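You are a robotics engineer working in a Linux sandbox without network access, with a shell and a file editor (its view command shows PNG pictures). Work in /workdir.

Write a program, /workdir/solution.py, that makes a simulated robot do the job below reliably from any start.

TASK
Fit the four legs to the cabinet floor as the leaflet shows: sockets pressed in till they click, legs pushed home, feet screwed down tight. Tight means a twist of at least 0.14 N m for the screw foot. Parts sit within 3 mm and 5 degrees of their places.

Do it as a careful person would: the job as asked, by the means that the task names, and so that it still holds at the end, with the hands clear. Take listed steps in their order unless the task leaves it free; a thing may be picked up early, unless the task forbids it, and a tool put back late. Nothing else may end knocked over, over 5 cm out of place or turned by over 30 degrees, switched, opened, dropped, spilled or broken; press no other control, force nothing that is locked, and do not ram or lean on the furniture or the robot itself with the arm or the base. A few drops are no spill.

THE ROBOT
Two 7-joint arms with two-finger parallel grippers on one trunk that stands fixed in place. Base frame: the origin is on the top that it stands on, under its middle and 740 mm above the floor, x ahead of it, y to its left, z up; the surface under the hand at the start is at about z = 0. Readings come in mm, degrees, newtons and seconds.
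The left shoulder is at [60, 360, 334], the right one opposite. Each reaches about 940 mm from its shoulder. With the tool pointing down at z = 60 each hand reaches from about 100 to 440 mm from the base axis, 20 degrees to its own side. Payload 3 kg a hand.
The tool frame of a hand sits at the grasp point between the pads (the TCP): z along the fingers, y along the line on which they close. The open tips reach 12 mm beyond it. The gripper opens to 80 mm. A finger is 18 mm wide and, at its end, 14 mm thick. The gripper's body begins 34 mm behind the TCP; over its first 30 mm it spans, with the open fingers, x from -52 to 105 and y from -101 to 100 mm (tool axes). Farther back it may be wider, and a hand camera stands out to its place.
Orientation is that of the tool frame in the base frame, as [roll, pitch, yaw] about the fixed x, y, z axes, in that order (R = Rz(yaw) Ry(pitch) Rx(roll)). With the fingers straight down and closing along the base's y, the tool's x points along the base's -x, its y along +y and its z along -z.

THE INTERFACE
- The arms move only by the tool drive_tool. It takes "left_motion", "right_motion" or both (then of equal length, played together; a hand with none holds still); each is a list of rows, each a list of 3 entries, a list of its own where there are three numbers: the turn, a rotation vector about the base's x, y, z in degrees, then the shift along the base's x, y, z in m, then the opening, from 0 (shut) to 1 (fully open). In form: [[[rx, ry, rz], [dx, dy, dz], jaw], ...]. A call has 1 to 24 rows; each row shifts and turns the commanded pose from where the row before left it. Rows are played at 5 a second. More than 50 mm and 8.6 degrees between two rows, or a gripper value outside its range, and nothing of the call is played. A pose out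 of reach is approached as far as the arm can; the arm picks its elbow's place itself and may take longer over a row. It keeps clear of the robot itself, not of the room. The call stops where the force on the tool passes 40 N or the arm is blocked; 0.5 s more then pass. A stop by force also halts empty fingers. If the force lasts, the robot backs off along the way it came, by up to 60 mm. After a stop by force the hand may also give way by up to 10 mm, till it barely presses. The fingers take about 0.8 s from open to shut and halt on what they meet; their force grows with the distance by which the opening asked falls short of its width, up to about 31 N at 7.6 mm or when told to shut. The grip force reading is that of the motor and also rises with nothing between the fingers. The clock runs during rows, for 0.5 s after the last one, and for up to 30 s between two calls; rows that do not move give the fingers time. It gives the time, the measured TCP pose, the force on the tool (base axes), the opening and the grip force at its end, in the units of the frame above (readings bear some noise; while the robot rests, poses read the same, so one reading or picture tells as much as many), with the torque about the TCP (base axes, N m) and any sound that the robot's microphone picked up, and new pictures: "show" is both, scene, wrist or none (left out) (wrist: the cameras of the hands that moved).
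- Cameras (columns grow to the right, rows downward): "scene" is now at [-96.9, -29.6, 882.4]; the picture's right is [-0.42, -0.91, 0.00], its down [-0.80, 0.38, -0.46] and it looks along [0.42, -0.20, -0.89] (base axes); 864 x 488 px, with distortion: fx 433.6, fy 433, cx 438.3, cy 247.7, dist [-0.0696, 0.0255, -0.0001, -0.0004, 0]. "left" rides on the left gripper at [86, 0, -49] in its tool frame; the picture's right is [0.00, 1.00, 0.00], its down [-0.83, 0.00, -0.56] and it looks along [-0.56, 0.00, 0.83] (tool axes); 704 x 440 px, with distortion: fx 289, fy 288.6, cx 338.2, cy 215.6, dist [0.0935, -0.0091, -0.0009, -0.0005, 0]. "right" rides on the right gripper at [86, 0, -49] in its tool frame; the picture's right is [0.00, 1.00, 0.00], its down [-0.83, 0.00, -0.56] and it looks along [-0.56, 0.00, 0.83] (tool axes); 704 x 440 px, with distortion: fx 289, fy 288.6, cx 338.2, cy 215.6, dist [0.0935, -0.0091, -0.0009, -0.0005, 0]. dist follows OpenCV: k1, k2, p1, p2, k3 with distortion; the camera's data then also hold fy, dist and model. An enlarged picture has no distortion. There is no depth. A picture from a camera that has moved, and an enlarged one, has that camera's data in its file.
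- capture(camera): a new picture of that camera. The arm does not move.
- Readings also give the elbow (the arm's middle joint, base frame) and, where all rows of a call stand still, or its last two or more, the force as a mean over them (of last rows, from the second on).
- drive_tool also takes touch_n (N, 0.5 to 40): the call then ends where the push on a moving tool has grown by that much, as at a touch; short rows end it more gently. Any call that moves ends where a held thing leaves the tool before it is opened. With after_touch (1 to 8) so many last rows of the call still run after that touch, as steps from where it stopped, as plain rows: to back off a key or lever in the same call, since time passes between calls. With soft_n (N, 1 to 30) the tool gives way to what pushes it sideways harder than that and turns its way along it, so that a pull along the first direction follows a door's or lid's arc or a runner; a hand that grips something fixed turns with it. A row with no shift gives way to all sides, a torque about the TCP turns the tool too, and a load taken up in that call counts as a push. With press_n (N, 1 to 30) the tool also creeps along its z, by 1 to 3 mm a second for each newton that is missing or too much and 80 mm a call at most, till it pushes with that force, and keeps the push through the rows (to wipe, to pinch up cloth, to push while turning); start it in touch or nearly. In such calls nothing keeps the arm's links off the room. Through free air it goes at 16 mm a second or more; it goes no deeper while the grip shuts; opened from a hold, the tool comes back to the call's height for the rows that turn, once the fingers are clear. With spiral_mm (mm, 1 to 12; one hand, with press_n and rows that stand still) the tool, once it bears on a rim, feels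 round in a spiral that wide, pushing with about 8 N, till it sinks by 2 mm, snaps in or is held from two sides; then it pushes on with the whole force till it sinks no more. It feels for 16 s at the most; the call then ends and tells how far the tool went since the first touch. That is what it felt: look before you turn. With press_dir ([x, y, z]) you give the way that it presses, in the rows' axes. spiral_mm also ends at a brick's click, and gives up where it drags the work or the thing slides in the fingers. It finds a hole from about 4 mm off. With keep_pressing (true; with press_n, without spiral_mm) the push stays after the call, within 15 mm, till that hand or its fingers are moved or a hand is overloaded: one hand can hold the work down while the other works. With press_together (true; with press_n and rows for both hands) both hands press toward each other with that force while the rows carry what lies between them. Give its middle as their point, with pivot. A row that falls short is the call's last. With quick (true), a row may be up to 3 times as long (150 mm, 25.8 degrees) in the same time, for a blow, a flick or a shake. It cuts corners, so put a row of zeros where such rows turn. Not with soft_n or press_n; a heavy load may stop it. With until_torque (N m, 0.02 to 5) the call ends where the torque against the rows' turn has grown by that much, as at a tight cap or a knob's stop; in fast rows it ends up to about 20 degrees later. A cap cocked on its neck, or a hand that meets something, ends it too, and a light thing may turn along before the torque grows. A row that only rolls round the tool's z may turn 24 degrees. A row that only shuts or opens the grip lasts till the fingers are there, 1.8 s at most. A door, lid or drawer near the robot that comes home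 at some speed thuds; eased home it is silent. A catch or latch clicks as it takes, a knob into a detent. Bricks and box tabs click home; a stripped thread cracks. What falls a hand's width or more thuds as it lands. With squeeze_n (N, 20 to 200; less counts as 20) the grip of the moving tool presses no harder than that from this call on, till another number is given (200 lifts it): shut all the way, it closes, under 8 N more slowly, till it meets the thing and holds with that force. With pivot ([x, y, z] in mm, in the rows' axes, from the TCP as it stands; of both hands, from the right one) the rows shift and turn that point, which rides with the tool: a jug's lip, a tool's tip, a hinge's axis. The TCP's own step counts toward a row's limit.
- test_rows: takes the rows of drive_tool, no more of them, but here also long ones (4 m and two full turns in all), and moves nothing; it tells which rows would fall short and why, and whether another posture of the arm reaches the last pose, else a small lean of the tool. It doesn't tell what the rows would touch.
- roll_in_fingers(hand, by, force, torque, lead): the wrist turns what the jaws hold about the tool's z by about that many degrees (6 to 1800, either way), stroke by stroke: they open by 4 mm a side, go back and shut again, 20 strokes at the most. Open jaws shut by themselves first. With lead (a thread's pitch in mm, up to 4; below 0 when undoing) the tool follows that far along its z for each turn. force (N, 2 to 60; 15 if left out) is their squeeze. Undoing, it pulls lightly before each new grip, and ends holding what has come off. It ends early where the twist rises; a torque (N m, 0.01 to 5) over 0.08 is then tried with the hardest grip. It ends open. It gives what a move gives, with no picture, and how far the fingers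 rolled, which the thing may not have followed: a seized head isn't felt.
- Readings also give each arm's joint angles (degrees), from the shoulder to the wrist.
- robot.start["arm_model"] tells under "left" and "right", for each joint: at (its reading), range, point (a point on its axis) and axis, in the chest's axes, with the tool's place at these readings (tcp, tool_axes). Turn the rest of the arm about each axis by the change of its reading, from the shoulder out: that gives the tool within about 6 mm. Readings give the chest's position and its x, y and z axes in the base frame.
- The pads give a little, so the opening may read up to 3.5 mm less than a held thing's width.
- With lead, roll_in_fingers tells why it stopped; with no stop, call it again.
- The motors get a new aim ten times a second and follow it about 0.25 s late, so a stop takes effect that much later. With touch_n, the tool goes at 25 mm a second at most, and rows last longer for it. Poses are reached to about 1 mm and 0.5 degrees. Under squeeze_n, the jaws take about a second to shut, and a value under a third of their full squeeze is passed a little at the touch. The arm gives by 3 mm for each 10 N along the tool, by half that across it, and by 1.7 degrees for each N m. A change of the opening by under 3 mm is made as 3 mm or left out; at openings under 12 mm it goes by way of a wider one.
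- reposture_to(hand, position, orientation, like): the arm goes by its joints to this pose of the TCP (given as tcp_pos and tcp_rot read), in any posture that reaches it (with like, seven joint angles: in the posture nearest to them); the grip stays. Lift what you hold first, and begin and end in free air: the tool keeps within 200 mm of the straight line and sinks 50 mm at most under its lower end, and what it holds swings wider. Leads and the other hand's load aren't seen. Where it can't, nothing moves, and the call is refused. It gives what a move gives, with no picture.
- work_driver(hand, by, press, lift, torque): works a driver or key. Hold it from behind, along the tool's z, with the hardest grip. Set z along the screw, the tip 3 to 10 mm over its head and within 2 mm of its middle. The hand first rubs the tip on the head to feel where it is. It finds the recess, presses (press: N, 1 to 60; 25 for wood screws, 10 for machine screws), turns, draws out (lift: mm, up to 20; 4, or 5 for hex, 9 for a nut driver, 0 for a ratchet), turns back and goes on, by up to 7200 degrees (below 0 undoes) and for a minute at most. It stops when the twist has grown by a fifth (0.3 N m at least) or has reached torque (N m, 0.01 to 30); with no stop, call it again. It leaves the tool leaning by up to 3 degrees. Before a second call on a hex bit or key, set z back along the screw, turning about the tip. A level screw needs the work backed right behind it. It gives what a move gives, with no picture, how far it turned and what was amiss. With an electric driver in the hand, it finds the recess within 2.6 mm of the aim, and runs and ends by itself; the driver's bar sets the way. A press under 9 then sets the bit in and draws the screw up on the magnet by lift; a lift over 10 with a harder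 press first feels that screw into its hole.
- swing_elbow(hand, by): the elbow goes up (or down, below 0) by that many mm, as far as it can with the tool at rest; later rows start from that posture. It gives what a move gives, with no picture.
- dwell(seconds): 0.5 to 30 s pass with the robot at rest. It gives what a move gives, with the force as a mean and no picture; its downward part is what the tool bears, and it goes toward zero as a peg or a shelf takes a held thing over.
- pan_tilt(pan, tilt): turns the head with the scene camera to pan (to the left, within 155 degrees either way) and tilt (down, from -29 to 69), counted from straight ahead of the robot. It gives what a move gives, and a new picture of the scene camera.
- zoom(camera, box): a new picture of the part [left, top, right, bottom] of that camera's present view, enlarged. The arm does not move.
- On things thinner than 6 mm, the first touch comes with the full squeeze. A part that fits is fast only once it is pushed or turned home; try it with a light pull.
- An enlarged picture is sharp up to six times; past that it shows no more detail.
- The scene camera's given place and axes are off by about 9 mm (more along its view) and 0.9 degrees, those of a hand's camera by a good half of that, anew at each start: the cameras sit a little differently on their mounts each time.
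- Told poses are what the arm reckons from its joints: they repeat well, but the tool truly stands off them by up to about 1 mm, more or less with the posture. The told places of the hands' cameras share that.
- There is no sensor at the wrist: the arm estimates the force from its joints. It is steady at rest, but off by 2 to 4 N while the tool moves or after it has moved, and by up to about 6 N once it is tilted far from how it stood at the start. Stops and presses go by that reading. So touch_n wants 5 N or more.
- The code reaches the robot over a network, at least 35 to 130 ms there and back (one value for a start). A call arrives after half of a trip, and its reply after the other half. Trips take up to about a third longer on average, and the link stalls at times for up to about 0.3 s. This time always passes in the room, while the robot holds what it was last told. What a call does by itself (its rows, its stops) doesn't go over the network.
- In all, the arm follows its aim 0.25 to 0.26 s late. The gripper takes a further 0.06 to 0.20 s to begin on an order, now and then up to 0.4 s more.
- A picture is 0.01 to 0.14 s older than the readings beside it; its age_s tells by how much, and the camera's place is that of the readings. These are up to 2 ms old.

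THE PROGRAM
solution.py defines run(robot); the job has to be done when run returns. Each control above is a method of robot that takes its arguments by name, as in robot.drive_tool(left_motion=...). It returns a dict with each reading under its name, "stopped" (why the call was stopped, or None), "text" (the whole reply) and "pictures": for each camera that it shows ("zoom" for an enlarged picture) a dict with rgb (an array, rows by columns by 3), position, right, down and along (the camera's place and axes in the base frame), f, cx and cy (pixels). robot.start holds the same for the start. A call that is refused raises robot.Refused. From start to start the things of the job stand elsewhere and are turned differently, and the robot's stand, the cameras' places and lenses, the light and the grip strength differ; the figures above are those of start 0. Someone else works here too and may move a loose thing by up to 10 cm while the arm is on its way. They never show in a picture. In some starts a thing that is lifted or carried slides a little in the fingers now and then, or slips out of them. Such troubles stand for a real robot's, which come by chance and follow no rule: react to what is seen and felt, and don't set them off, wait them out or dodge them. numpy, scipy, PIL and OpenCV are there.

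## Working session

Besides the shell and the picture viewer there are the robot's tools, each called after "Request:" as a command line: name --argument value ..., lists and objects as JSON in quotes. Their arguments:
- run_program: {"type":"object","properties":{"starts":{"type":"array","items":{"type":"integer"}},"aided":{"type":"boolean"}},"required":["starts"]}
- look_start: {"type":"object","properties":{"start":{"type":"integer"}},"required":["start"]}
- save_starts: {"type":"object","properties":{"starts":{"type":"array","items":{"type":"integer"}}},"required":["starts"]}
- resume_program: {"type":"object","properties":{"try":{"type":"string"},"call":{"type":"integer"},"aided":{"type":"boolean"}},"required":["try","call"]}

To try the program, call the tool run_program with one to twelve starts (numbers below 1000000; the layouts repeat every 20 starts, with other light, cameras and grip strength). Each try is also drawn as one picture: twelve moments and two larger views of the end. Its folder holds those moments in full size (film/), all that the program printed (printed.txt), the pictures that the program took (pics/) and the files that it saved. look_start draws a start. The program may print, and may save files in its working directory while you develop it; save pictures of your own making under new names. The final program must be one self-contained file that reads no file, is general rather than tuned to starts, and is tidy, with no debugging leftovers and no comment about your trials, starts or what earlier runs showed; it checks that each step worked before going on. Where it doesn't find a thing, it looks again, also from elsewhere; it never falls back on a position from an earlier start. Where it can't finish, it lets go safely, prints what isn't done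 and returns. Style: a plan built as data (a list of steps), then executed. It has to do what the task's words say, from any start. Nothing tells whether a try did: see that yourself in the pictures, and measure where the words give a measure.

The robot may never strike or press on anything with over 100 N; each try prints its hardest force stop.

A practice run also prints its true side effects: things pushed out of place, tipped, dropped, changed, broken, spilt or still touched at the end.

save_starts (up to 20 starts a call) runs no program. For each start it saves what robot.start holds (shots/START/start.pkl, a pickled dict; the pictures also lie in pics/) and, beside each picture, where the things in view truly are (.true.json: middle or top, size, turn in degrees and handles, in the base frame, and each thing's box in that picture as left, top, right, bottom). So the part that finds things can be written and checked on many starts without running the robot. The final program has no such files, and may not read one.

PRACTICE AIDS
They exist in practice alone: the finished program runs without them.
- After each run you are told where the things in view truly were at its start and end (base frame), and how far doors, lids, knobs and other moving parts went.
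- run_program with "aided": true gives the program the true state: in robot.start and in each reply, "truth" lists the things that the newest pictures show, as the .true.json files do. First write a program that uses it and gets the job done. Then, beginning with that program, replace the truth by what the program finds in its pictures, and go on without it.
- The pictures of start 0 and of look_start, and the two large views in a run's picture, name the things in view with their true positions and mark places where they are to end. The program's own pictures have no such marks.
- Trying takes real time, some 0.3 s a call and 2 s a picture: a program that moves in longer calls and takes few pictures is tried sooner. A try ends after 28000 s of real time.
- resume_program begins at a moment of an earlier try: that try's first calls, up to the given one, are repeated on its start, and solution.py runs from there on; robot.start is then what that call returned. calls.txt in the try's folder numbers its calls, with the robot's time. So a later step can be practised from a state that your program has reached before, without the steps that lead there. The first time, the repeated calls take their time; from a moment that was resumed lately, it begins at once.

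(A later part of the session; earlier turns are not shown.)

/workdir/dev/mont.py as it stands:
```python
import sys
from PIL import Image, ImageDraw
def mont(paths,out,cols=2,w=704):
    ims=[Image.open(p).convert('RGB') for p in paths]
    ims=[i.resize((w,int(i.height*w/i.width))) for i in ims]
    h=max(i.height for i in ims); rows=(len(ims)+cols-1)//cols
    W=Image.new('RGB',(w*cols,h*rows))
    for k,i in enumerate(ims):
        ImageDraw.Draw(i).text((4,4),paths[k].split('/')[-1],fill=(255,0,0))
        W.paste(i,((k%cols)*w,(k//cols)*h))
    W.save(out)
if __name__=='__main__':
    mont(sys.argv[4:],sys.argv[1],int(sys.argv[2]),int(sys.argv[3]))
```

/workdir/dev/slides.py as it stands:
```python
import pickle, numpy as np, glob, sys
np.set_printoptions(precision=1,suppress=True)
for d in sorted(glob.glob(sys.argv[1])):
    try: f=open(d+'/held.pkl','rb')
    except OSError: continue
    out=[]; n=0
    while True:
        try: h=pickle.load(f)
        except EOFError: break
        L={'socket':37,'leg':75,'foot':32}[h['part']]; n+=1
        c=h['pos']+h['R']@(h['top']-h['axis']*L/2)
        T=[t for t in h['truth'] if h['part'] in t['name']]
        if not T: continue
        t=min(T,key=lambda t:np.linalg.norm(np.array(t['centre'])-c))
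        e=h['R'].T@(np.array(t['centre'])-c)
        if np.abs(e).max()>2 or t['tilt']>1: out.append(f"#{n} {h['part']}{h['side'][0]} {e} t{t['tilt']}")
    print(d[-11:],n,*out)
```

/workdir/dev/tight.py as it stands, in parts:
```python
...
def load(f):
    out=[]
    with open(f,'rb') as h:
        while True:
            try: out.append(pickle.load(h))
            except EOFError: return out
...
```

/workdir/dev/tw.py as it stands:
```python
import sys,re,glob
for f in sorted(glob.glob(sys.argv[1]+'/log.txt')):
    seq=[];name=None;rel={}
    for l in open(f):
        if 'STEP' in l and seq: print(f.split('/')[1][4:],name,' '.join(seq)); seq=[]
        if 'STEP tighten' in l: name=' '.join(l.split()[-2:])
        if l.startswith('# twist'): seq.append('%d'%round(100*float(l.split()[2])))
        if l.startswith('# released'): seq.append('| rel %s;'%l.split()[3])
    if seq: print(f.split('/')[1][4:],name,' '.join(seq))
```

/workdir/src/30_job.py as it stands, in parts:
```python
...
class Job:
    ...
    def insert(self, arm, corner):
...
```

Request:
run_program --starts '[20,21,22,23,24,25]' --aided true

```text
start 20: the program ran to its end; ended at 809 s after 534 calls; force stops 0; side effects: none; picture: runs/022_start20/film.png
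truly, at the start (base frame, mm): cabinet leg middle [426.0, 124.0, 62.0], turned -90.0 degrees; cabinet leg middle [426.0, 29.0, 62.0], turned -90.0 degrees; cabinet leg middle [426.0, -481.0, 62.0], turned -90.0 degrees; cabinet leg middle [426.0, -576.0, 62.0], turned -90.0 degrees; leg socket middle [216.0, 124.0, 44.0], turned -90.0 degrees; screw foot middle [321.0, 124.0, 35.0], turned -90.0 degrees; leg socket middle [216.0, 29.0, 44.0], turned -90.0 degrees; screw foot middle [321.0, 29.0, 35.0], turned -90.0 degrees; leg socket middle [216.0, -481.0, 44.0], turned -90.0 degrees; screw foot middle [321.0, -481.0, 35.0], turned -90.0 degrees; screw foot middle [321.0, -576.0, 35.0], turned -90.0 degrees; carton leaflet middle [626.0, -55.0, 133.0], turned 90.0 degrees; legs leaflet middle [589.0, -570.0, 133.0], turned -90.0 degrees; cabinet floor middle [321.0, -226.0, 22.0], turned -90.0 degrees; legs kit board middle [321.0, -226.0, 18.0], turned -90.0 degrees
truly, at the end (base frame, mm): cabinet leg middle [368.0, -30.0, 37.0], turned -153.0 degrees; cabinet leg middle [252.0, -97.0, 75.0], turned 14.0 degrees; cabinet leg middle [391.0, -97.0, 75.0], turned 86.0 degrees; cabinet leg middle [391.0, -357.0, 75.0], turned 64.0 degrees; leg socket middle [251.0, -97.0, 39.0], turned -102.0 degrees; screw foot middle [252.0, -97.0, 112.0], turned 16.0 degrees; leg socket middle [251.0, -357.0, 39.0], turned -160.0 degrees; screw foot middle [323.0, 31.0, 35.0], turned -110.0 degrees; leg socket middle [391.0, -97.0, 39.0], turned 52.0 degrees; screw foot middle [391.0, -97.0, 111.0], turned 93.0 degrees; leg socket middle [391.0, -357.0, 39.0], turned -43.0 degrees; screw foot middle [391.0, -357.0, 111.0], turned 73.0 degrees; legs leaflet middle [589.0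, -570.0, 133.0], turned -90.0 degrees
truly, parts that move: parts carton back top flap turns from 90 (shut) to 0 (open) degrees: 0 at the start, 0 to 0 on the way, 0 at the end
Trying to push home the near left leg: the left arm was stopped: stopped in row 5 (left hand): the held thing left the tool; the commanded pose is now the measured one.
Trying to push home the near right leg: no loose leg is in sight.
Trying to push home the near right leg: no loose leg is in sight.
Trying to push home the near right leg: no loose leg is in sight.
Not done: push home the near right leg.
Not done: set on the near right foot.
Not done: screw down the near right foot.
Not done: tighten the near right foot.
Not done: check the near right leg.

start 21: the program ran to its end; ended at 1015 s after 601 calls; force stops 0; side effects: none; picture: runs/022_start21/film.png
truly, at the start (base frame, mm): cabinet leg middle [476.0, 124.0, 62.0], turned -90.0 degrees; cabinet leg middle [476.0, 29.0, 62.0], turned -90.0 degrees; cabinet leg middle [476.0, -481.0, 62.0], turned -90.0 degrees; cabinet leg middle [476.0, -576.0, 62.0], turned -90.0 degrees; leg socket middle [266.0, 124.0, 44.0], turned -90.0 degrees; screw foot middle [371.0, 124.0, 35.0], turned -90.0 degrees; leg socket middle [266.0, 29.0, 44.0], turned -90.0 degrees; screw foot middle [371.0, 29.0, 35.0], turned -90.0 degrees; leg socket middle [266.0, -481.0, 44.0], turned -90.0 degrees; screw foot middle [371.0, -481.0, 35.0], turned -90.0 degrees; leg socket middle [266.0, -576.0, 44.0], turned -90.0 degrees; screw foot middle [371.0, -576.0, 35.0], turned -90.0 degrees; carton leaflet middle [676.0, -55.0, 133.0], turned 90.0 degrees; legs leaflet middle [649.0, -567.0, 133.0], turned -88.0 degrees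; cabinet floor middle [371.0, -226.0, 22.0], turned -90.0 degrees; legs kit board middle [371.0, -226.0, 18.0], turned -90.0 degrees
truly, at the end (base frame, mm): cabinet leg middle [304.0, -96.0, 75.0], turned -3.0 degrees; cabinet leg middle [304.0, -356.0, 75.0], turned 2.0 degrees; cabinet leg middle [444.0, -96.0, 75.0], turned 87.0 degrees; cabinet leg middle [444.0, -356.0, 75.0], turned 47.0 degrees; leg socket middle [304.0, -96.0, 39.0], turned -106.0 degrees; screw foot middle [304.0, -96.0, 111.0], turned 4.0 degrees; leg socket middle [304.0, -356.0, 39.0], turned -105.0 degrees; screw foot middle [304.0, -356.0, 111.0], turned 11.0 degrees; leg socket middle [444.0, -96.0, 39.0], turned 35.0 degrees; screw foot middle [444.0, -96.0, 111.0], turned 93.0 degrees; leg socket middle [444.0, -356.0, 39.0], turned -44.0 degrees; screw foot middle [444.0, -356.0, 111.0], turned 55.0 degrees
truly, parts that move: parts carton back top flap turns from 90 (shut) to 0 (open) degrees: 0 at the start, 0 to 0 on the way, 0 at the end
All four legs are fitted and their feet are tight.

start 22: the program ran to its end; ended at 1011 s after 605 calls; force stops 0; side effects: none; picture: runs/022_start22/film.png
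truly, at the start (base frame, mm): cabinet leg middle [426.0, 124.0, 62.0], turned -90.0 degrees; cabinet leg middle [426.0, 29.0, 62.0], turned -90.0 degrees; cabinet leg middle [426.0, -481.0, 62.0], turned -90.0 degrees; cabinet leg middle [426.0, -576.0, 62.0], turned -90.0 degrees; leg socket middle [216.0, 124.0, 44.0], turned -90.0 degrees; screw foot middle [321.0, 124.0, 35.0], turned -90.0 degrees; leg socket middle [216.0, 29.0, 44.0], turned -90.0 degrees; screw foot middle [321.0, 29.0, 35.0], turned -90.0 degrees; screw foot middle [321.0, -481.0, 35.0], turned -90.0 degrees; leg socket middle [216.0, -576.0, 44.0], turned -90.0 degrees; screw foot middle [321.0, -576.0, 35.0], turned -90.0 degrees; carton leaflet middle [626.0, -55.0, 133.0], turned 90.0 degrees; legs leaflet middle [597.0, -532.0, 133.0], turned -91.0 degrees; cabinet floor middle [321.0, -226.0, 22.0], turned -90.0 degrees; legs kit board middle [321.0, -226.0, 18.0], turned -90.0 degrees; parts carton front top flap middle [836.0, -140.0, 2.0], turned to 0.0 degrees (shut 90.0, open 0.0)
truly, at the end (base frame, mm): cabinet leg middle [251.0, -97.0, 75.0], turned 4.0 degrees; cabinet leg middle [252.0, -357.0, 75.0], turned 119.0 degrees; cabinet leg middle [391.0, -96.0, 75.0], turned 89.0 degrees; cabinet leg middle [392.0, -357.0, 75.0], turned 65.0 degrees; leg socket middle [251.0, -97.0, 39.0], turned -101.0 degrees; screw foot middle [251.0, -97.0, 111.0], turned 13.0 degrees; leg socket middle [252.0, -357.0, 39.0], turned -161.0 degrees; screw foot middle [252.0, -357.0, 111.0], turned 130.0 degrees; leg socket middle [391.0, -96.0, 39.0], turned 52.0 degrees; screw foot middle [391.0, -96.0, 111.0], turned 95.0 degrees; leg socket middle [392.0, -356.0, 39.0], turned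 -36.0 degrees; screw foot middle [392.0, -357.0, 111.0], turned 74.0 degrees; legs leaflet middle [597.0, -532.0, 133.0], turned -91.0 degrees
truly, parts that move: parts carton front top flap turns from 90 (shut) to 0 (open) degrees: 0 at the start, 0 to 0 on the way, 0 at the end; parts carton back top flap turns from 90 (shut) to 0 (open) degrees: 0 at the start, 0 to 0 on the way, 0 at the end
All four legs are fitted and their feet are tight.

start 23: the program ran to its end; ended at 910 s after 546 calls; force stops 2, the hardest at 54 N; side effects: none; picture: runs/022_start23/film.png
truly, at the start (base frame, mm): cabinet leg middle [426.0, 124.0, 62.0], turned -90.0 degrees; cabinet leg middle [426.0, 29.0, 62.0], turned -90.0 degrees; cabinet leg middle [426.0, -481.0, 62.0], turned -90.0 degrees; cabinet leg middle [426.0, -576.0, 62.0], turned -90.0 degrees; leg socket middle [216.0, 124.0, 44.0], turned -90.0 degrees; screw foot middle [321.0, 124.0, 35.0], turned -90.0 degrees; leg socket middle [216.0, 29.0, 44.0], turned -90.0 degrees; screw foot middle [321.0, 29.0, 35.0], turned -90.0 degrees; screw foot middle [321.0, -481.0, 35.0], turned -90.0 degrees; screw foot middle [321.0, -576.0, 35.0], turned -90.0 degrees; carton leaflet middle [626.0, -55.0, 133.0], turned 90.0 degrees; legs leaflet middle [604.0, -526.0, 133.0], turned -90.0 degrees; parts carton back top flap middle [836.0, 30.0, 12.0], turned to 0.0 degrees (shut 90.0, open 0.0); parts carton left top flap middle [840.0, -175.0, 9.0], turned to 0.0 degrees (shut 90.0, open 0.0); cabinet floor middle [321.0, -226.0, 22.0], turned -90.0 degrees; legs kit board middle [321.0, -226.0, 18.0], turned -90.0 degrees
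truly, at the end (base frame, mm): cabinet leg middle [252.0, -97.0, 75.0], turned -5.0 degrees; cabinet leg middle [254.0, -357.0, 75.0], turned -61.0 degrees; cabinet leg middle [392.0, -96.0, 75.0], turned -33.0 degrees; cabinet leg middle [394.0, -356.0, 75.0], turned 64.0 degrees; leg socket middle [252.0, -97.0, 39.0], turned -101.0 degrees; screw foot middle [252.0, -97.0, 111.0], turned 6.0 degrees; leg socket middle [253.0, -357.0, 39.0], turned -160.0 degrees; screw foot middle [254.0, -357.0, 111.0], turned -52.0 degrees; leg socket middle [392.0, -96.0, 39.0], turned 47.0 degrees; screw foot middle [394.0, -356.0, 111.0], turned 60.0 degrees; leg socket middle [393.0, -356.0, 39.0], turned -40.0 degrees; screw foot middle [322.0, -576.0, 35.0], turned -90.0 degrees; legs leaflet middle [604.0, -526.0, 133.0], turned -90.0 degrees
truly, parts that move: parts carton back top flap turns from 90 (shut) to 0 (open) degrees: 0 at the start, 0 to 0 on the way, 0 at the end; parts carton left top flap turns from 90 (shut) to 0 (open) degrees: 0 at the start, 0 to 0 on the way, 0 at the end
Trying to push home the far left leg: the far left leg is not in its place.
Trying to push home the far left leg: the right arm was stopped: stopped in row 3 (right hand): the force on the tool passed its limit at 40 N (the readings are from after the stop); the commanded pose is now the measured one.
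Trying to push home the far left leg: the right arm was stopped: stopped in row 3 (right hand): the force on the tool passed its limit at 54 N (the readings are from after the stop); the commanded pose is now the measured one.
Not done: push home the far left leg.
Not done: set on the far left foot.
Not done: screw down the far left foot.
Not done: tighten the far left foot.
Not done: check the far left leg.

start 24: the program ran to its end; ended at 944 s after 590 calls; force stops 0; side effects: none; picture: runs/022_start24/film.png
truly, at the start (base frame, mm): cabinet leg middle [476.0, 124.0, 62.0], turned -90.0 degrees; cabinet leg middle [476.0, 29.0, 62.0], turned -90.0 degrees; cabinet leg middle [476.0, -481.0, 62.0], turned -90.0 degrees; cabinet leg middle [476.0, -576.0, 62.0], turned -90.0 degrees; leg socket middle [266.0, 124.0, 44.0], turned -90.0 degrees; screw foot middle [371.0, 124.0, 35.0], turned -90.0 degrees; leg socket middle [266.0, 29.0, 44.0], turned -90.0 degrees; screw foot middle [371.0, 29.0, 35.0], turned -90.0 degrees; leg socket middle [266.0, -481.0, 44.0], turned -90.0 degrees; screw foot middle [371.0, -481.0, 35.0], turned -90.0 degrees; leg socket middle [266.0, -576.0, 44.0], turned -90.0 degrees; screw foot middle [371.0, -576.0, 35.0], turned -90.0 degrees; carton leaflet middle [676.0, -55.0, 133.0], turned 90.0 degrees; legs leaflet middle [657.0, -557.0, 133.0], turned -88.0 degrees; cabinet floor middle [371.0, -226.0, 22.0], turned -90.0 degrees; legs kit board middle [371.0, -226.0, 18.0], turned -90.0 degrees
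truly, at the end (base frame, mm): cabinet leg middle [302.0, -97.0, 75.0], turned 5.0 degrees; cabinet leg middle [302.0, -356.0, 75.0], turned 6.0 degrees; cabinet leg middle [442.0, -96.0, 75.0], turned 81.0 degrees; cabinet leg middle [442.0, -356.0, 75.0], turned 46.0 degrees; leg socket middle [302.0, -97.0, 39.0], turned -104.0 degrees; screw foot middle [302.0, -97.0, 111.0], turned 12.0 degrees; leg socket middle [302.0, -357.0, 39.0], turned -104.0 degrees; screw foot middle [302.0, -356.0, 111.0], turned 14.0 degrees; leg socket middle [442.0, -96.0, 39.0], turned 34.0 degrees; screw foot middle [441.0, -96.0, 111.0], turned 86.0 degrees; leg socket middle [442.0, -356.0, 39.0], turned -44.0 degrees; screw foot middle [442.0, -356.0, 111.0], turned 53.0 degrees
truly, parts that move: parts carton back top flap turns from 90 (shut) to 0 (open) degrees: 0 at the start, 0 to 0 on the way, 0 at the end
All four legs are fitted and their feet are tight.

start 25: the program ran to its end; ended at 1009 s after 604 calls; force stops 0; side effects: none; picture: runs/022_start25/film.png
truly, at the start (base frame, mm): cabinet leg middle [426.0, 124.0, 62.0], turned -90.0 degrees; cabinet leg middle [426.0, 29.0, 62.0], turned -90.0 degrees; cabinet leg middle [426.0, -481.0, 62.0], turned -90.0 degrees; cabinet leg middle [426.0, -576.0, 62.0], turned -90.0 degrees; leg socket middle [216.0, 124.0, 44.0], turned -90.0 degrees; screw foot middle [321.0, 124.0, 35.0], turned -90.0 degrees; leg socket middle [216.0, 29.0, 44.0], turned -90.0 degrees; screw foot middle [321.0, 29.0, 35.0], turned -90.0 degrees; leg socket middle [216.0, -481.0, 44.0], turned -90.0 degrees; screw foot middle [321.0, -481.0, 35.0], turned -90.0 degrees; leg socket middle [216.0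, -576.0, 44.0], turned -90.0 degrees; screw foot middle [321.0, -576.0, 35.0], turned -90.0 degrees; carton leaflet middle [626.0, -55.0, 133.0], turned 90.0 degrees; cabinet floor middle [321.0, -226.0, 22.0], turned -90.0 degrees; legs kit board middle [321.0, -226.0, 18.0], turned -90.0 degrees; legs leaflet middle [613.0, -551.0, 133.0], turned -90.0 degrees
truly, at the end (base frame, mm): cabinet leg middle [250.0, -97.0, 75.0], turned 1.0 degrees; cabinet leg middle [252.0, -357.0, 75.0], turned 120.0 degrees; cabinet leg middle [390.0, -96.0, 75.0], turned 88.0 degrees; cabinet leg middle [392.0, -356.0, 75.0], turned 66.0 degrees; leg socket middle [250.0, -97.0, 39.0], turned -102.0 degrees; screw foot middle [250.0, -97.0, 111.0], turned 8.0 degrees; leg socket middle [252.0, -357.0, 39.0], turned -160.0 degrees; screw foot middle [252.0, -357.0, 111.0], turned 129.0 degrees; leg socket middle [390.0, -96.0, 39.0], turned 46.0 degrees; screw foot middle [390.0, -96.0, 111.0], turned 94.0 degrees; leg socket middle [392.0, -356.0, 39.0], turned -36.0 degrees; screw foot middle [392.0, -356.0, 111.0], turned 75.0 degrees; legs leaflet middle [613.0, -551.0, 133.0], turned -90.0 degrees
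truly, parts that move: parts carton back top flap turns from 90 (shut) to 0 (open) degrees: 0 at the start, 0 to 0 on the way, 0 at the end
All four legs are fitted and their feet are tight.
```

```bash
cd /workdir; sed -i "s/if 'STEP tighten' in l: name=' '.join(l.split()\[-2:\])/if 'STEP tighten' in l: name=' '.join(l.split()[-3:-1])/" dev/tw.py; python3 dev/tw.py 'runs/022*' | cut -c1-250; python3 dev/tight.py 'runs/022*' | awk '{print $1,$2,$3,$6,$8}' | tr '\n' ';'; python3 dev/slides.py 'runs/022*'; for s in 20 21 22 23 24 25; do grep -E "^# (touch|spiral|pressed)" runs/022_start$s/log.txt | awk '/touch/{printf "%s ", $7} /spiral/{printf "S%s ", $3} /pressed/{printf "P%s | ", $3}'; echo; done
```

```text
start20 near left 8 12 12 16 16 16 18 23 23 28 28 21 27 46 | rel 0.53; 39 41 44 | rel 0.49;
start20 far left 9 11 14 15 15 14 18 21 23 22 15 19 15 27 29 40 51 | rel 0.5; 28 45 | rel 0.45;
start20 far right 14 1 10 4 12 5 16 17 4 7 6 12 4 22 60 | rel 0.59; 38 42 | rel 0.44;
start21 near left 10 12 10 13 14 9 18 18 22 24 24 32 39 41 45 | rel 0.51; 31 34 38 40 45 | rel 0.46;
start21 far left 23 7 9 5 9 21 16 11 8 12 25 18 18 38 46 | rel 0.48; 46 | rel 0.35;
start21 near right 22 31 28 32 23 31 33 31 24 26 32 26 26 48 | rel 0.43; 47 | rel 0.39;
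start21 far right 5 3 10 14 15 17 17 13 12 24 23 10 29 41 37 39 34 30 31 29 34 33 33 37 | rel 0.42; 36 48 | rel 0.37;
start22 near left 15 23 29 30 29 29 30 28 32 37 32 50 | rel 0.36; 42 49 | rel 0.54;
start22 far left 17 15 1 12 17 17 17 21 18 14 26 26 27 55 | rel 0.4; 26 39 55 | rel 0.63;
start22 near right 15 8 3 15 24 24 19 16 18 16 23 27 26 27 42 | rel 0.49; 39 64 | rel 0.51;
start22 far right 15 9 11 15 22 21 20 25 27 25 34 34 36 17 33 70 | rel 0.63; 42 71 | rel 0.65;
start23 near left 12 15 16 12 14 12 13 14 14 3 8 5 9 25 39 41 44 | rel 0.48; 34 42 | rel 0.46;
start23 near right 8 4 4 7 9 9 16 24 26 27 23 20 17 28 46 | rel 0.51; 33 49 | rel 0.36;
start23 far right 13 13 15 15 20 20 24 18 24 17 18 16 34 61 | rel 0.61; 43 | rel 0.37;
start24 near left 25 34 36 26 37 35 31 29 32 30 35 39 52 | rel 0.42; 39 45 | rel 0.49;
start24 far left 10 5 9 12 10 6 7 12 23 27 23 18 41 55 | rel 0.62; 39 48 | rel 0.48;
start24 near right 11 13 16 15 17 19 16 17 18 23 20 18 44 | rel 0.48; 48 | rel 0.4;
start24 far right 12 7 7 10 9 0 1 8 13 -4 21 17 12 6 29 30 29 38 35 30 28 27 28 23 | rel 0.34; 34 39 52 | rel 0.48;
start25 near left 10 13 15 17 17 23 12 18 14 21 17 25 34 47 | rel 0.55; 29 41 50 | rel 0.57;
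start25 far left 10 18 14 14 16 19 22 19 13 18 18 26 34 39 43 | rel 0.54; 39 36 45 | rel 0.51;
start25 near right 18 14 20 26 26 23 23 24 22 26 27 28 28 39 44 | rel 0.38; 34 45 | rel 0.46;
start25 far right 17 12 13 12 10 1 6 4 8 14 13 18 34 48 | rel 0.56; 38 44 | rel 0.49;
022_start20 far left 0.0 [0.0];022_start20 far right 0.0 [-1.0];022_start20 near left 0.0 [0.0];022_start21 far left 0.0 [0.0];022_start21 far right 0.0 [0.0];022_start21 near left 0.0 [1.0];022_start21 near right 0.0 [1.0];022_start22 far left -1.0 [-1.0];022_start22 far right 0.0 [-1.0];022_start22 near left 0.0 [1.0];022_start22 near right 0.0 [1.0];022_start23 far right 1.0 [1.0];022_start23 near left 1.0 [1.0];022_start23 near right 0.0 [0.0];022_start24 far left 0.0 [0.0];022_start24 far right 0.0 [0.0];022_start24 near left 1.0 [1.0];022_start24 near right 0.0 [0.0];022_start25 far left 0.0 [0.0];022_start25 far right 0.0 [0.0];022_start25 near left -1.0 [-2.0];022_start25 near right 1.0 [1.0];022_start20 10 #6 legr [2.1 0.1 3.5] t0 #7 legr [-4.   0.5  0.1] t0 #8 footr [-3.1 -0.5 -0.2] t0
022_start21 12 #9 footr [ 0.4 -0.1  9.3] t0 #10 footr [3.4 0.5 3.4] t0 #11 footl [-2.7  0.   0.1] t0
022_start22 12 #9 footr [-0.2 -0.6  6.3] t0 #10 footr [1.6 0.1 3.8] t0 #11 footl [-3.8  0.1  0.2] t1 #12 footl [-2.4  0.1  0.7] t1
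022_start23 13 #10 legr [-0.1  0.6  6.3] t0 #11 footr [1.8 0.3 2.5] t0 #12 footl [-4.7 -0.4  2.9] t0 #13 footl [-3.  -0.3 -0.9] t0
022_start24 12 #9 footr [ 0.2 -0.2  6.2] t0 #10 footr [2.5 0.1 3.3] t1 #11 footl [-3.7 -0.4  0.1] t1 #12 footl [-2.4  0.2 -0. ] t0
022_start25 12 #9 footr [-1.3 -0.8  6.2] t1 #10 footr [ 2.4 -0.5  3.8] t1 #11 footl [-4.  -0.1  0.5] t0 #12 footl [-2.6 -0.   0.6] t0
0.2 0.8 S12.4 P12.5 | -0.0 3.8 P11.2 | -0.0 3.0 P11.0 | -0.5 0.5 S11.1 P11.5 | -0.2 20.0 P20.4 | -2.7 -0.1 S20.1 P20.3 | 0.3 1.6 S20.3 P20.6 | -0.01 4.6 P4.6 | -0.0 4.5 P4.5 | -1.7 4.9 P4.9 | 
-0.1 2.8 P11.5 | -0.29 2.0 P11.4 | -0.0 3.2 P11.9 | 0.1 2.7 P11.3 | -0.2 20.2 P20.7 | -0.1 19.8 P20.8 | -0.1 20.1 P20.4 | -0.0 19.8 P20.3 | -9.0 4.8 P4.8 | -3.0 4.7 P4.7 | -0.09 4.7 P4.7 | 0.1 4.2 P4.2 | 
0.4 3.5 P11.4 | 0.2 2.5 P12.3 | -0.1 2.3 P11.2 | 0.2 2.8 P11.1 | -0.0 20.0 P20.4 | -0.0 19.8 P20.5 | -0.2 19.8 P20.4 | 0.0 19.8 P20.2 | -5.9 4.7 P4.7 | -2.8 4.5 P4.5 | -0.3 0.3 S5.7 P5.7 | 0.1 4.3 P4.3 | 
0.3 3.9 P11.2 | -0.3 3.2 P11.6 | 0.4 0.9 S11.1 P11.3 | 0.2 4.4 P12.0 | -0.2 20.1 P20.5 | 0.2 20.1 P20.3 | 0.3 4.2 S19.8 P20.1 | -6.3 20.3 P20.7 | -2.44 4.9 P4.9 | -2.3 0.0 S4.6 P4.6 | 0.1 5.0 P5.0 | 
0.1 4.4 P11.2 | -0.3 4.2 P11.2 | -0.0 2.0 P11.4 | 0.3 1.6 P11.1 | 0.1 19.8 P20.0 | -0.0 20.2 P20.7 | 0.1 20.2 P20.5 | -0.2 4.2 S19.8 P20.2 | -6.0 4.8 P4.8 | -2.9 4.5 P4.5 | 0.2 4.3 P4.3 | -0.0 4.6 P4.6 | 
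-0.6 3.2 P11.4 | -0.2 4.5 P11.1 | -0.2 3.5 P11.1 | -0.0 1.1 P12.8 | -0.0 19.8 P20.2 | 0.0 19.9 P20.2 | -0.0 19.9 P20.5 | 0.2 20.0 P20.4 | -6.1 4.8 P4.8 | -3.0 4.7 P4.7 | 0.0 -0.1 S5.8 P5.8 | 0.0 4.4 P4.4 | 
```

```bash
cd /workdir; grep -B14 -A3 "FAILED the far left leg is not in" runs/022_start23/log.txt | cut -c1-200; grep -h "^# height" runs/022*/log.txt | sed 's/\[ */[/' | awk '{gsub(/[\[\]]/," "); print $3, $8, $9}' | sort -k1,1 -k3,3n | awk '{a[$1]=a[$1]" "$2"/"$3} END{for(k in a) print k, a[k]}'
```

```text
203 drive R 12 {'touch_n': 6} t 281.3 [393.5, -95.8, 114.1] [179.7, 0.3, -141.3] F [-1.4, -0.6, 0.6] Tz -0.07 w 27.0 q [-12   8  47 152 -14  24   9] stopped in row 6 (right hand): the force on the too
# touch leg far left depth 4.2 off [-0.5  0.1 -4.2]
204 drive R 3 {'press_n': 25, 'spiral_mm': 6} t 299.8 [392.6, -93.3, 98.5] [-179.9, 0.2, -139.1] F [-5.5, 3.7, 10.5] Tz -0.02 w 27.0 q [ -7  11  42 151 -21  22  13] the right tool went since the first
# spiral 19.8 [ -1.4   2.6 -19.8]
205 drive R 8 {'press_n': 25} t 302.0 [392.9, -93.2, 98.2] [-179.9, 0.2, -139.0] F [-8.3, 0.0, 25.7] Tz -0.15 w 27.0 q [ -7  11  42 151 -21  22  13]
# pressed 20.1 [ -1.1   2.7 -20.1] False
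206 drive R 1  t 304.1 [392.5, -93.3, 98.5] [-179.9, 0.2, -139.0] F [1.5, -0.4, -0.1] Tz -0.07 w 42.0 q [ -7  11  42 151 -21  22  13]
207 drive R 3  t 305.4 [393.5, -95.6, 160.2] [-179.5, 0.4, -139.0] F [0.1, 0.6, -0.1] Tz -0.16 w 42.0 q [-12  -4  51 152   5  31  -6]
208 drive R 2  t 306.4 [386.0, -102.5, 203.0] [-179.8, -0.2, -141.6] F [0.1, -0.4, -0.4] Tz -0.27 w 42.0 q [ -8 -15  48 151  17  40 -12]
209 capture right leg [389.0, -95.0, 75.0] y-33.0 t0; socket [390.0, -95.0, 39.0] y47.0 t0;
# height leg far left [  5.5   2.9 -10. ] 0.39
210 drive R 7  t 308.6 [390.0, -122.7, 228.5] [179.8, 0.0, -96.7] F [-0.1, -1.6, 0.1] Tz -0.34 w 42.0 q [  1 -18  35 152  15  44 -59]
211 capture right socket [390.0, -95.0, 39.0] y47.0 t0; leg [389.0, -95.0, 75.0] y-33.0 t0;
# height leg far left [ 0.9  3.9 -4.6] 0.47
# FAILED the far left leg is not in its place
212 drive R 1  t 309.8 [389.9, -122.7, 228.4] [179.8, 0.0, -96.8] F [-0.3, -1.8, 0.1] Tz -0.34 w 58.0 q [  1 -18  35 152  15  44 -59]
213 repos R 0  t 313.1 [280.1, -640.5, 380.3] [179.9, 0.0, 135.1] F [0.9, -0.5, 0.7] Tz -0.08 w 58.0 q [ 22 -69 -51 141 -47  95  38]
214 repos R 0  t 315.4 [307.5, -518.2, 255.9] [180.0, -19.8, 147.5] F [0.3, -0.2, 0.8] Tz -0.21 w 58.0 q [-32 -27  -1 155   0  72   0]
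socket  0.9/0.94 0.5/0.96 0.5/0.96 -0.1/0.98 0.4/0.98 0.6/0.98 -0.2/1.0 -0.3/1.0 -0.3/1.0 -0.3/1.0 -0.4/1.0 -0.4/1.0 -0.7/1.0 0./1.0 0.4/1.0 0.4/1.0 0.4/1.0 0.5/1.0 0.5/1.0 0.6/1.0 0.7/1.0 0.8/1.0 0.8/1.0 0.9/1.0
leg  -10./0.39 -10.9/0.4 -4.6/0.47 0.9/0.9 0.9/0.9 1.6/0.9 0.2/0.91 0.9/0.92 1.2/0.92 1.6/0.92 1.7/0.92 0.7/0.93 0.9/0.93 1.1/0.93 1.2/0.93 0.3/0.94 1.5/0.94 0.6/0.95 0.6/0.96 0.9/0.96 0.9/0.96 1.6/0.96 0.6/0.97 0.7/0.97 1.1/0.98
foot  12.9/0.75 0.7/0.77 0.8/0.77 13./0.77 13.1/0.79 1.8/0.8 11.6/0.8 12.5/0.8 12.8/0.8 13.9/0.8 1.2/0.82 1.4/0.82 12.3/0.82 12.8/0.82 13./0.82 13./0.82 13.3/0.82 0.9/0.84 1./0.84 1.1/0.84 1.2/0.84 1.3/0.84 12.1/0.84 12.2/0.84 12.6/0.84 12.7/0.84 12.8/0.84 12.9/0.84 13.3/0.84 13.3/0.84 13.4/0.84 0.2/0.86 0.4/0.86 0.9/0.86 1./0.86 1.2/0.86 1.4/0.86 11.9/0.86 12./0.86 12.9/0.86 13.1/0.86 0.1/0.88 0.2/0.88 0.2/0.88 0.9/0.88 1./0.88 1.2/0.88 12.1/0.88 12.4/0.88 12.5/0.88 12.6/0.88 12.6/0.88 12.6/0.88 12.7/0.88 12.7/0.88 12.7/0.88 13.1/0.88 13.1/0.88 0.1/0.89 0.9/0.89 1.1/0.89 1.3/0.89 1.3/0.89 1.3/0.89 1.5/0.89 1.5/0.89 1.8/0.89 12.5/0.89 12.7/0.89 13.1/0.89 13.1/0.89 13.2/0.89 0.3/0.91 0.5/0.91 0.7/0.91 0.8/0.91 1.5/0.91 1.9/0.91 12.8/0.91 0.7/0.93 0.7/0.93 0.8/0.93 1.1/0.93 1.4/0.93 1.5/0.93 13.4/0.93 2.1/0.93 13.3/0.95
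```

```bash
cd /workdir; grep -n -A60 "left the tool" runs/022_start20/log.txt | grep -E "capture|stock|STEP|FAILED" | cut -c1-260 | head -24; ls runs/022_start20/pics/*left.png | tr '\n' ' ' | sed 's/runs.022_start20.pics.//g'; python3 - <<'E'
import sys; sys.path.insert(0,'dev'); sys.argv=['x','none']
from tight import load
for c in load('runs/022_start20/caps.pkl'):
    L=[t for t in c['truth'] if t['name']=='cabinet leg' and t['centre'][2]<50]
    if L: print(c['n'],L[0]); break
E
```

```text
200:# FAILED the left arm was stopped: stopped in row 5 (left hand): the held thing left the tool; the commanded pose is now the measured one
205-153 capture left foot [321.0, 124.0, 35.0] y-90.0 t0; foot [322.0, 29.0, 35.0] y-90.0 t0;
206-# stock leg [425.2  28.8] 0.93 foot [320.7  29.1] 1.00 foot [319.8 123.8] 1.00
209-156 capture left leg [426.0, 29.0, 62.0] y-90.0 t0; leg [377.0, -19.0, 36.0] y-132.0 t73;
218-163 capture left leg [250.0, -98.0, 165.0] y-115.0 t1; socket [250.0, -96.0, 39.0] y-102.0 t0;
234-174 capture left leg [250.0, -97.0, 75.0] y-115.0 t0; socket [250.0, -97.0, 39.0] y-102.0 t0;
236-# STEP push home the near right leg
238-176 capture left foot [321.0, 124.0, 35.0] y-90.0 t0; foot [322.0, 29.0, 35.0] y-90.0 t0;
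239-# stock foot [320.4  29.4] 1.00 foot [319.7 124.1] 1.00 socket [321.2 123.9] 0.94
241-178 capture left foot [321.0, 124.0, 35.0] y-90.0 t0; foot [322.0, 29.0, 35.0] y-90.0 t0;
242-# stock foot [320.9  28.9] 1.00 foot [320.3 123.7] 1.00
244-180 capture left foot [321.0, 124.0, 35.0] y-90.0 t0;
245-# stock foot [320.8  28.7] 0.71 foot [319.8 123.7] 1.00
247-182 capture left foot [322.0, 29.0, 35.0] y-90.0 t0; leg [377.0, -19.0, 36.0] y-132.0 t73;
248-# stock foot [320.9  28.5] 1.00 socket [322.5  28.4] 0.90 foot [320.3 123.3] 0.98
249-# FAILED no loose leg is in sight
253-186 capture left foot [321.0, 124.0, 35.0] y-90.0 t0; foot [322.0, 29.0, 35.0] y-90.0 t0;
254-# stock foot [320.5  28.5] 1.00 foot [319.7 123.4] 1.00 socket [321.4 123.5] 0.92
256-188 capture left foot [321.0, 124.0, 35.0] y-90.0 t0; foot [322.0, 29.0, 35.0] y-90.0 t0;
257-# stock foot [321.2  28.7] 0.98 foot [320.7 123.7] 1.00
259-190 capture left foot [321.0, 124.0, 35.0] y-90.0 t0;
260-# stock foot [320.8  29.3] 0.75 foot [319.7 123.8] 1.00
000_left.png 007_left.png 014_left.png 016_left.png 019_left.png 021_left.png 024_left.png 026_left.png 106_left.png 109_left.png 119_left.png 131_left.png 136_left.png 140_left.png 149_left.png 164_left.png 169_left.png 181_left.png 184_left.png 192_left.png 204_left.png 206_left.png 208_left.png 210_left.png 213_left.png 217_left.png 219_left.png 221_left.png 223_left.png 228_left.png 230_left.png 232_left.png 234_left.png 400_left.png 403_left.png 411_left.png 421_left.png 423_left.png 451_left.png 456_left.png 495_left.png 546_left.png 579_left.png 153 {'name': 'cabinet leg', 'centre': [377.0, -19.0, 36.0], 'size': [28.0, 28.0, 75.0], 'yaw': -132.0, 'tilt': 73, 'foot_top_z': [8.0, 63.0]}
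```

```bash
cd /workdir; P=runs/022_start20/pics; python3 dev/mont.py /tmp/m.png 2 704 $P/181_left.png $P/184_left.png $P/210_left.png $P/192_left.png
```

```text
(no output)
```

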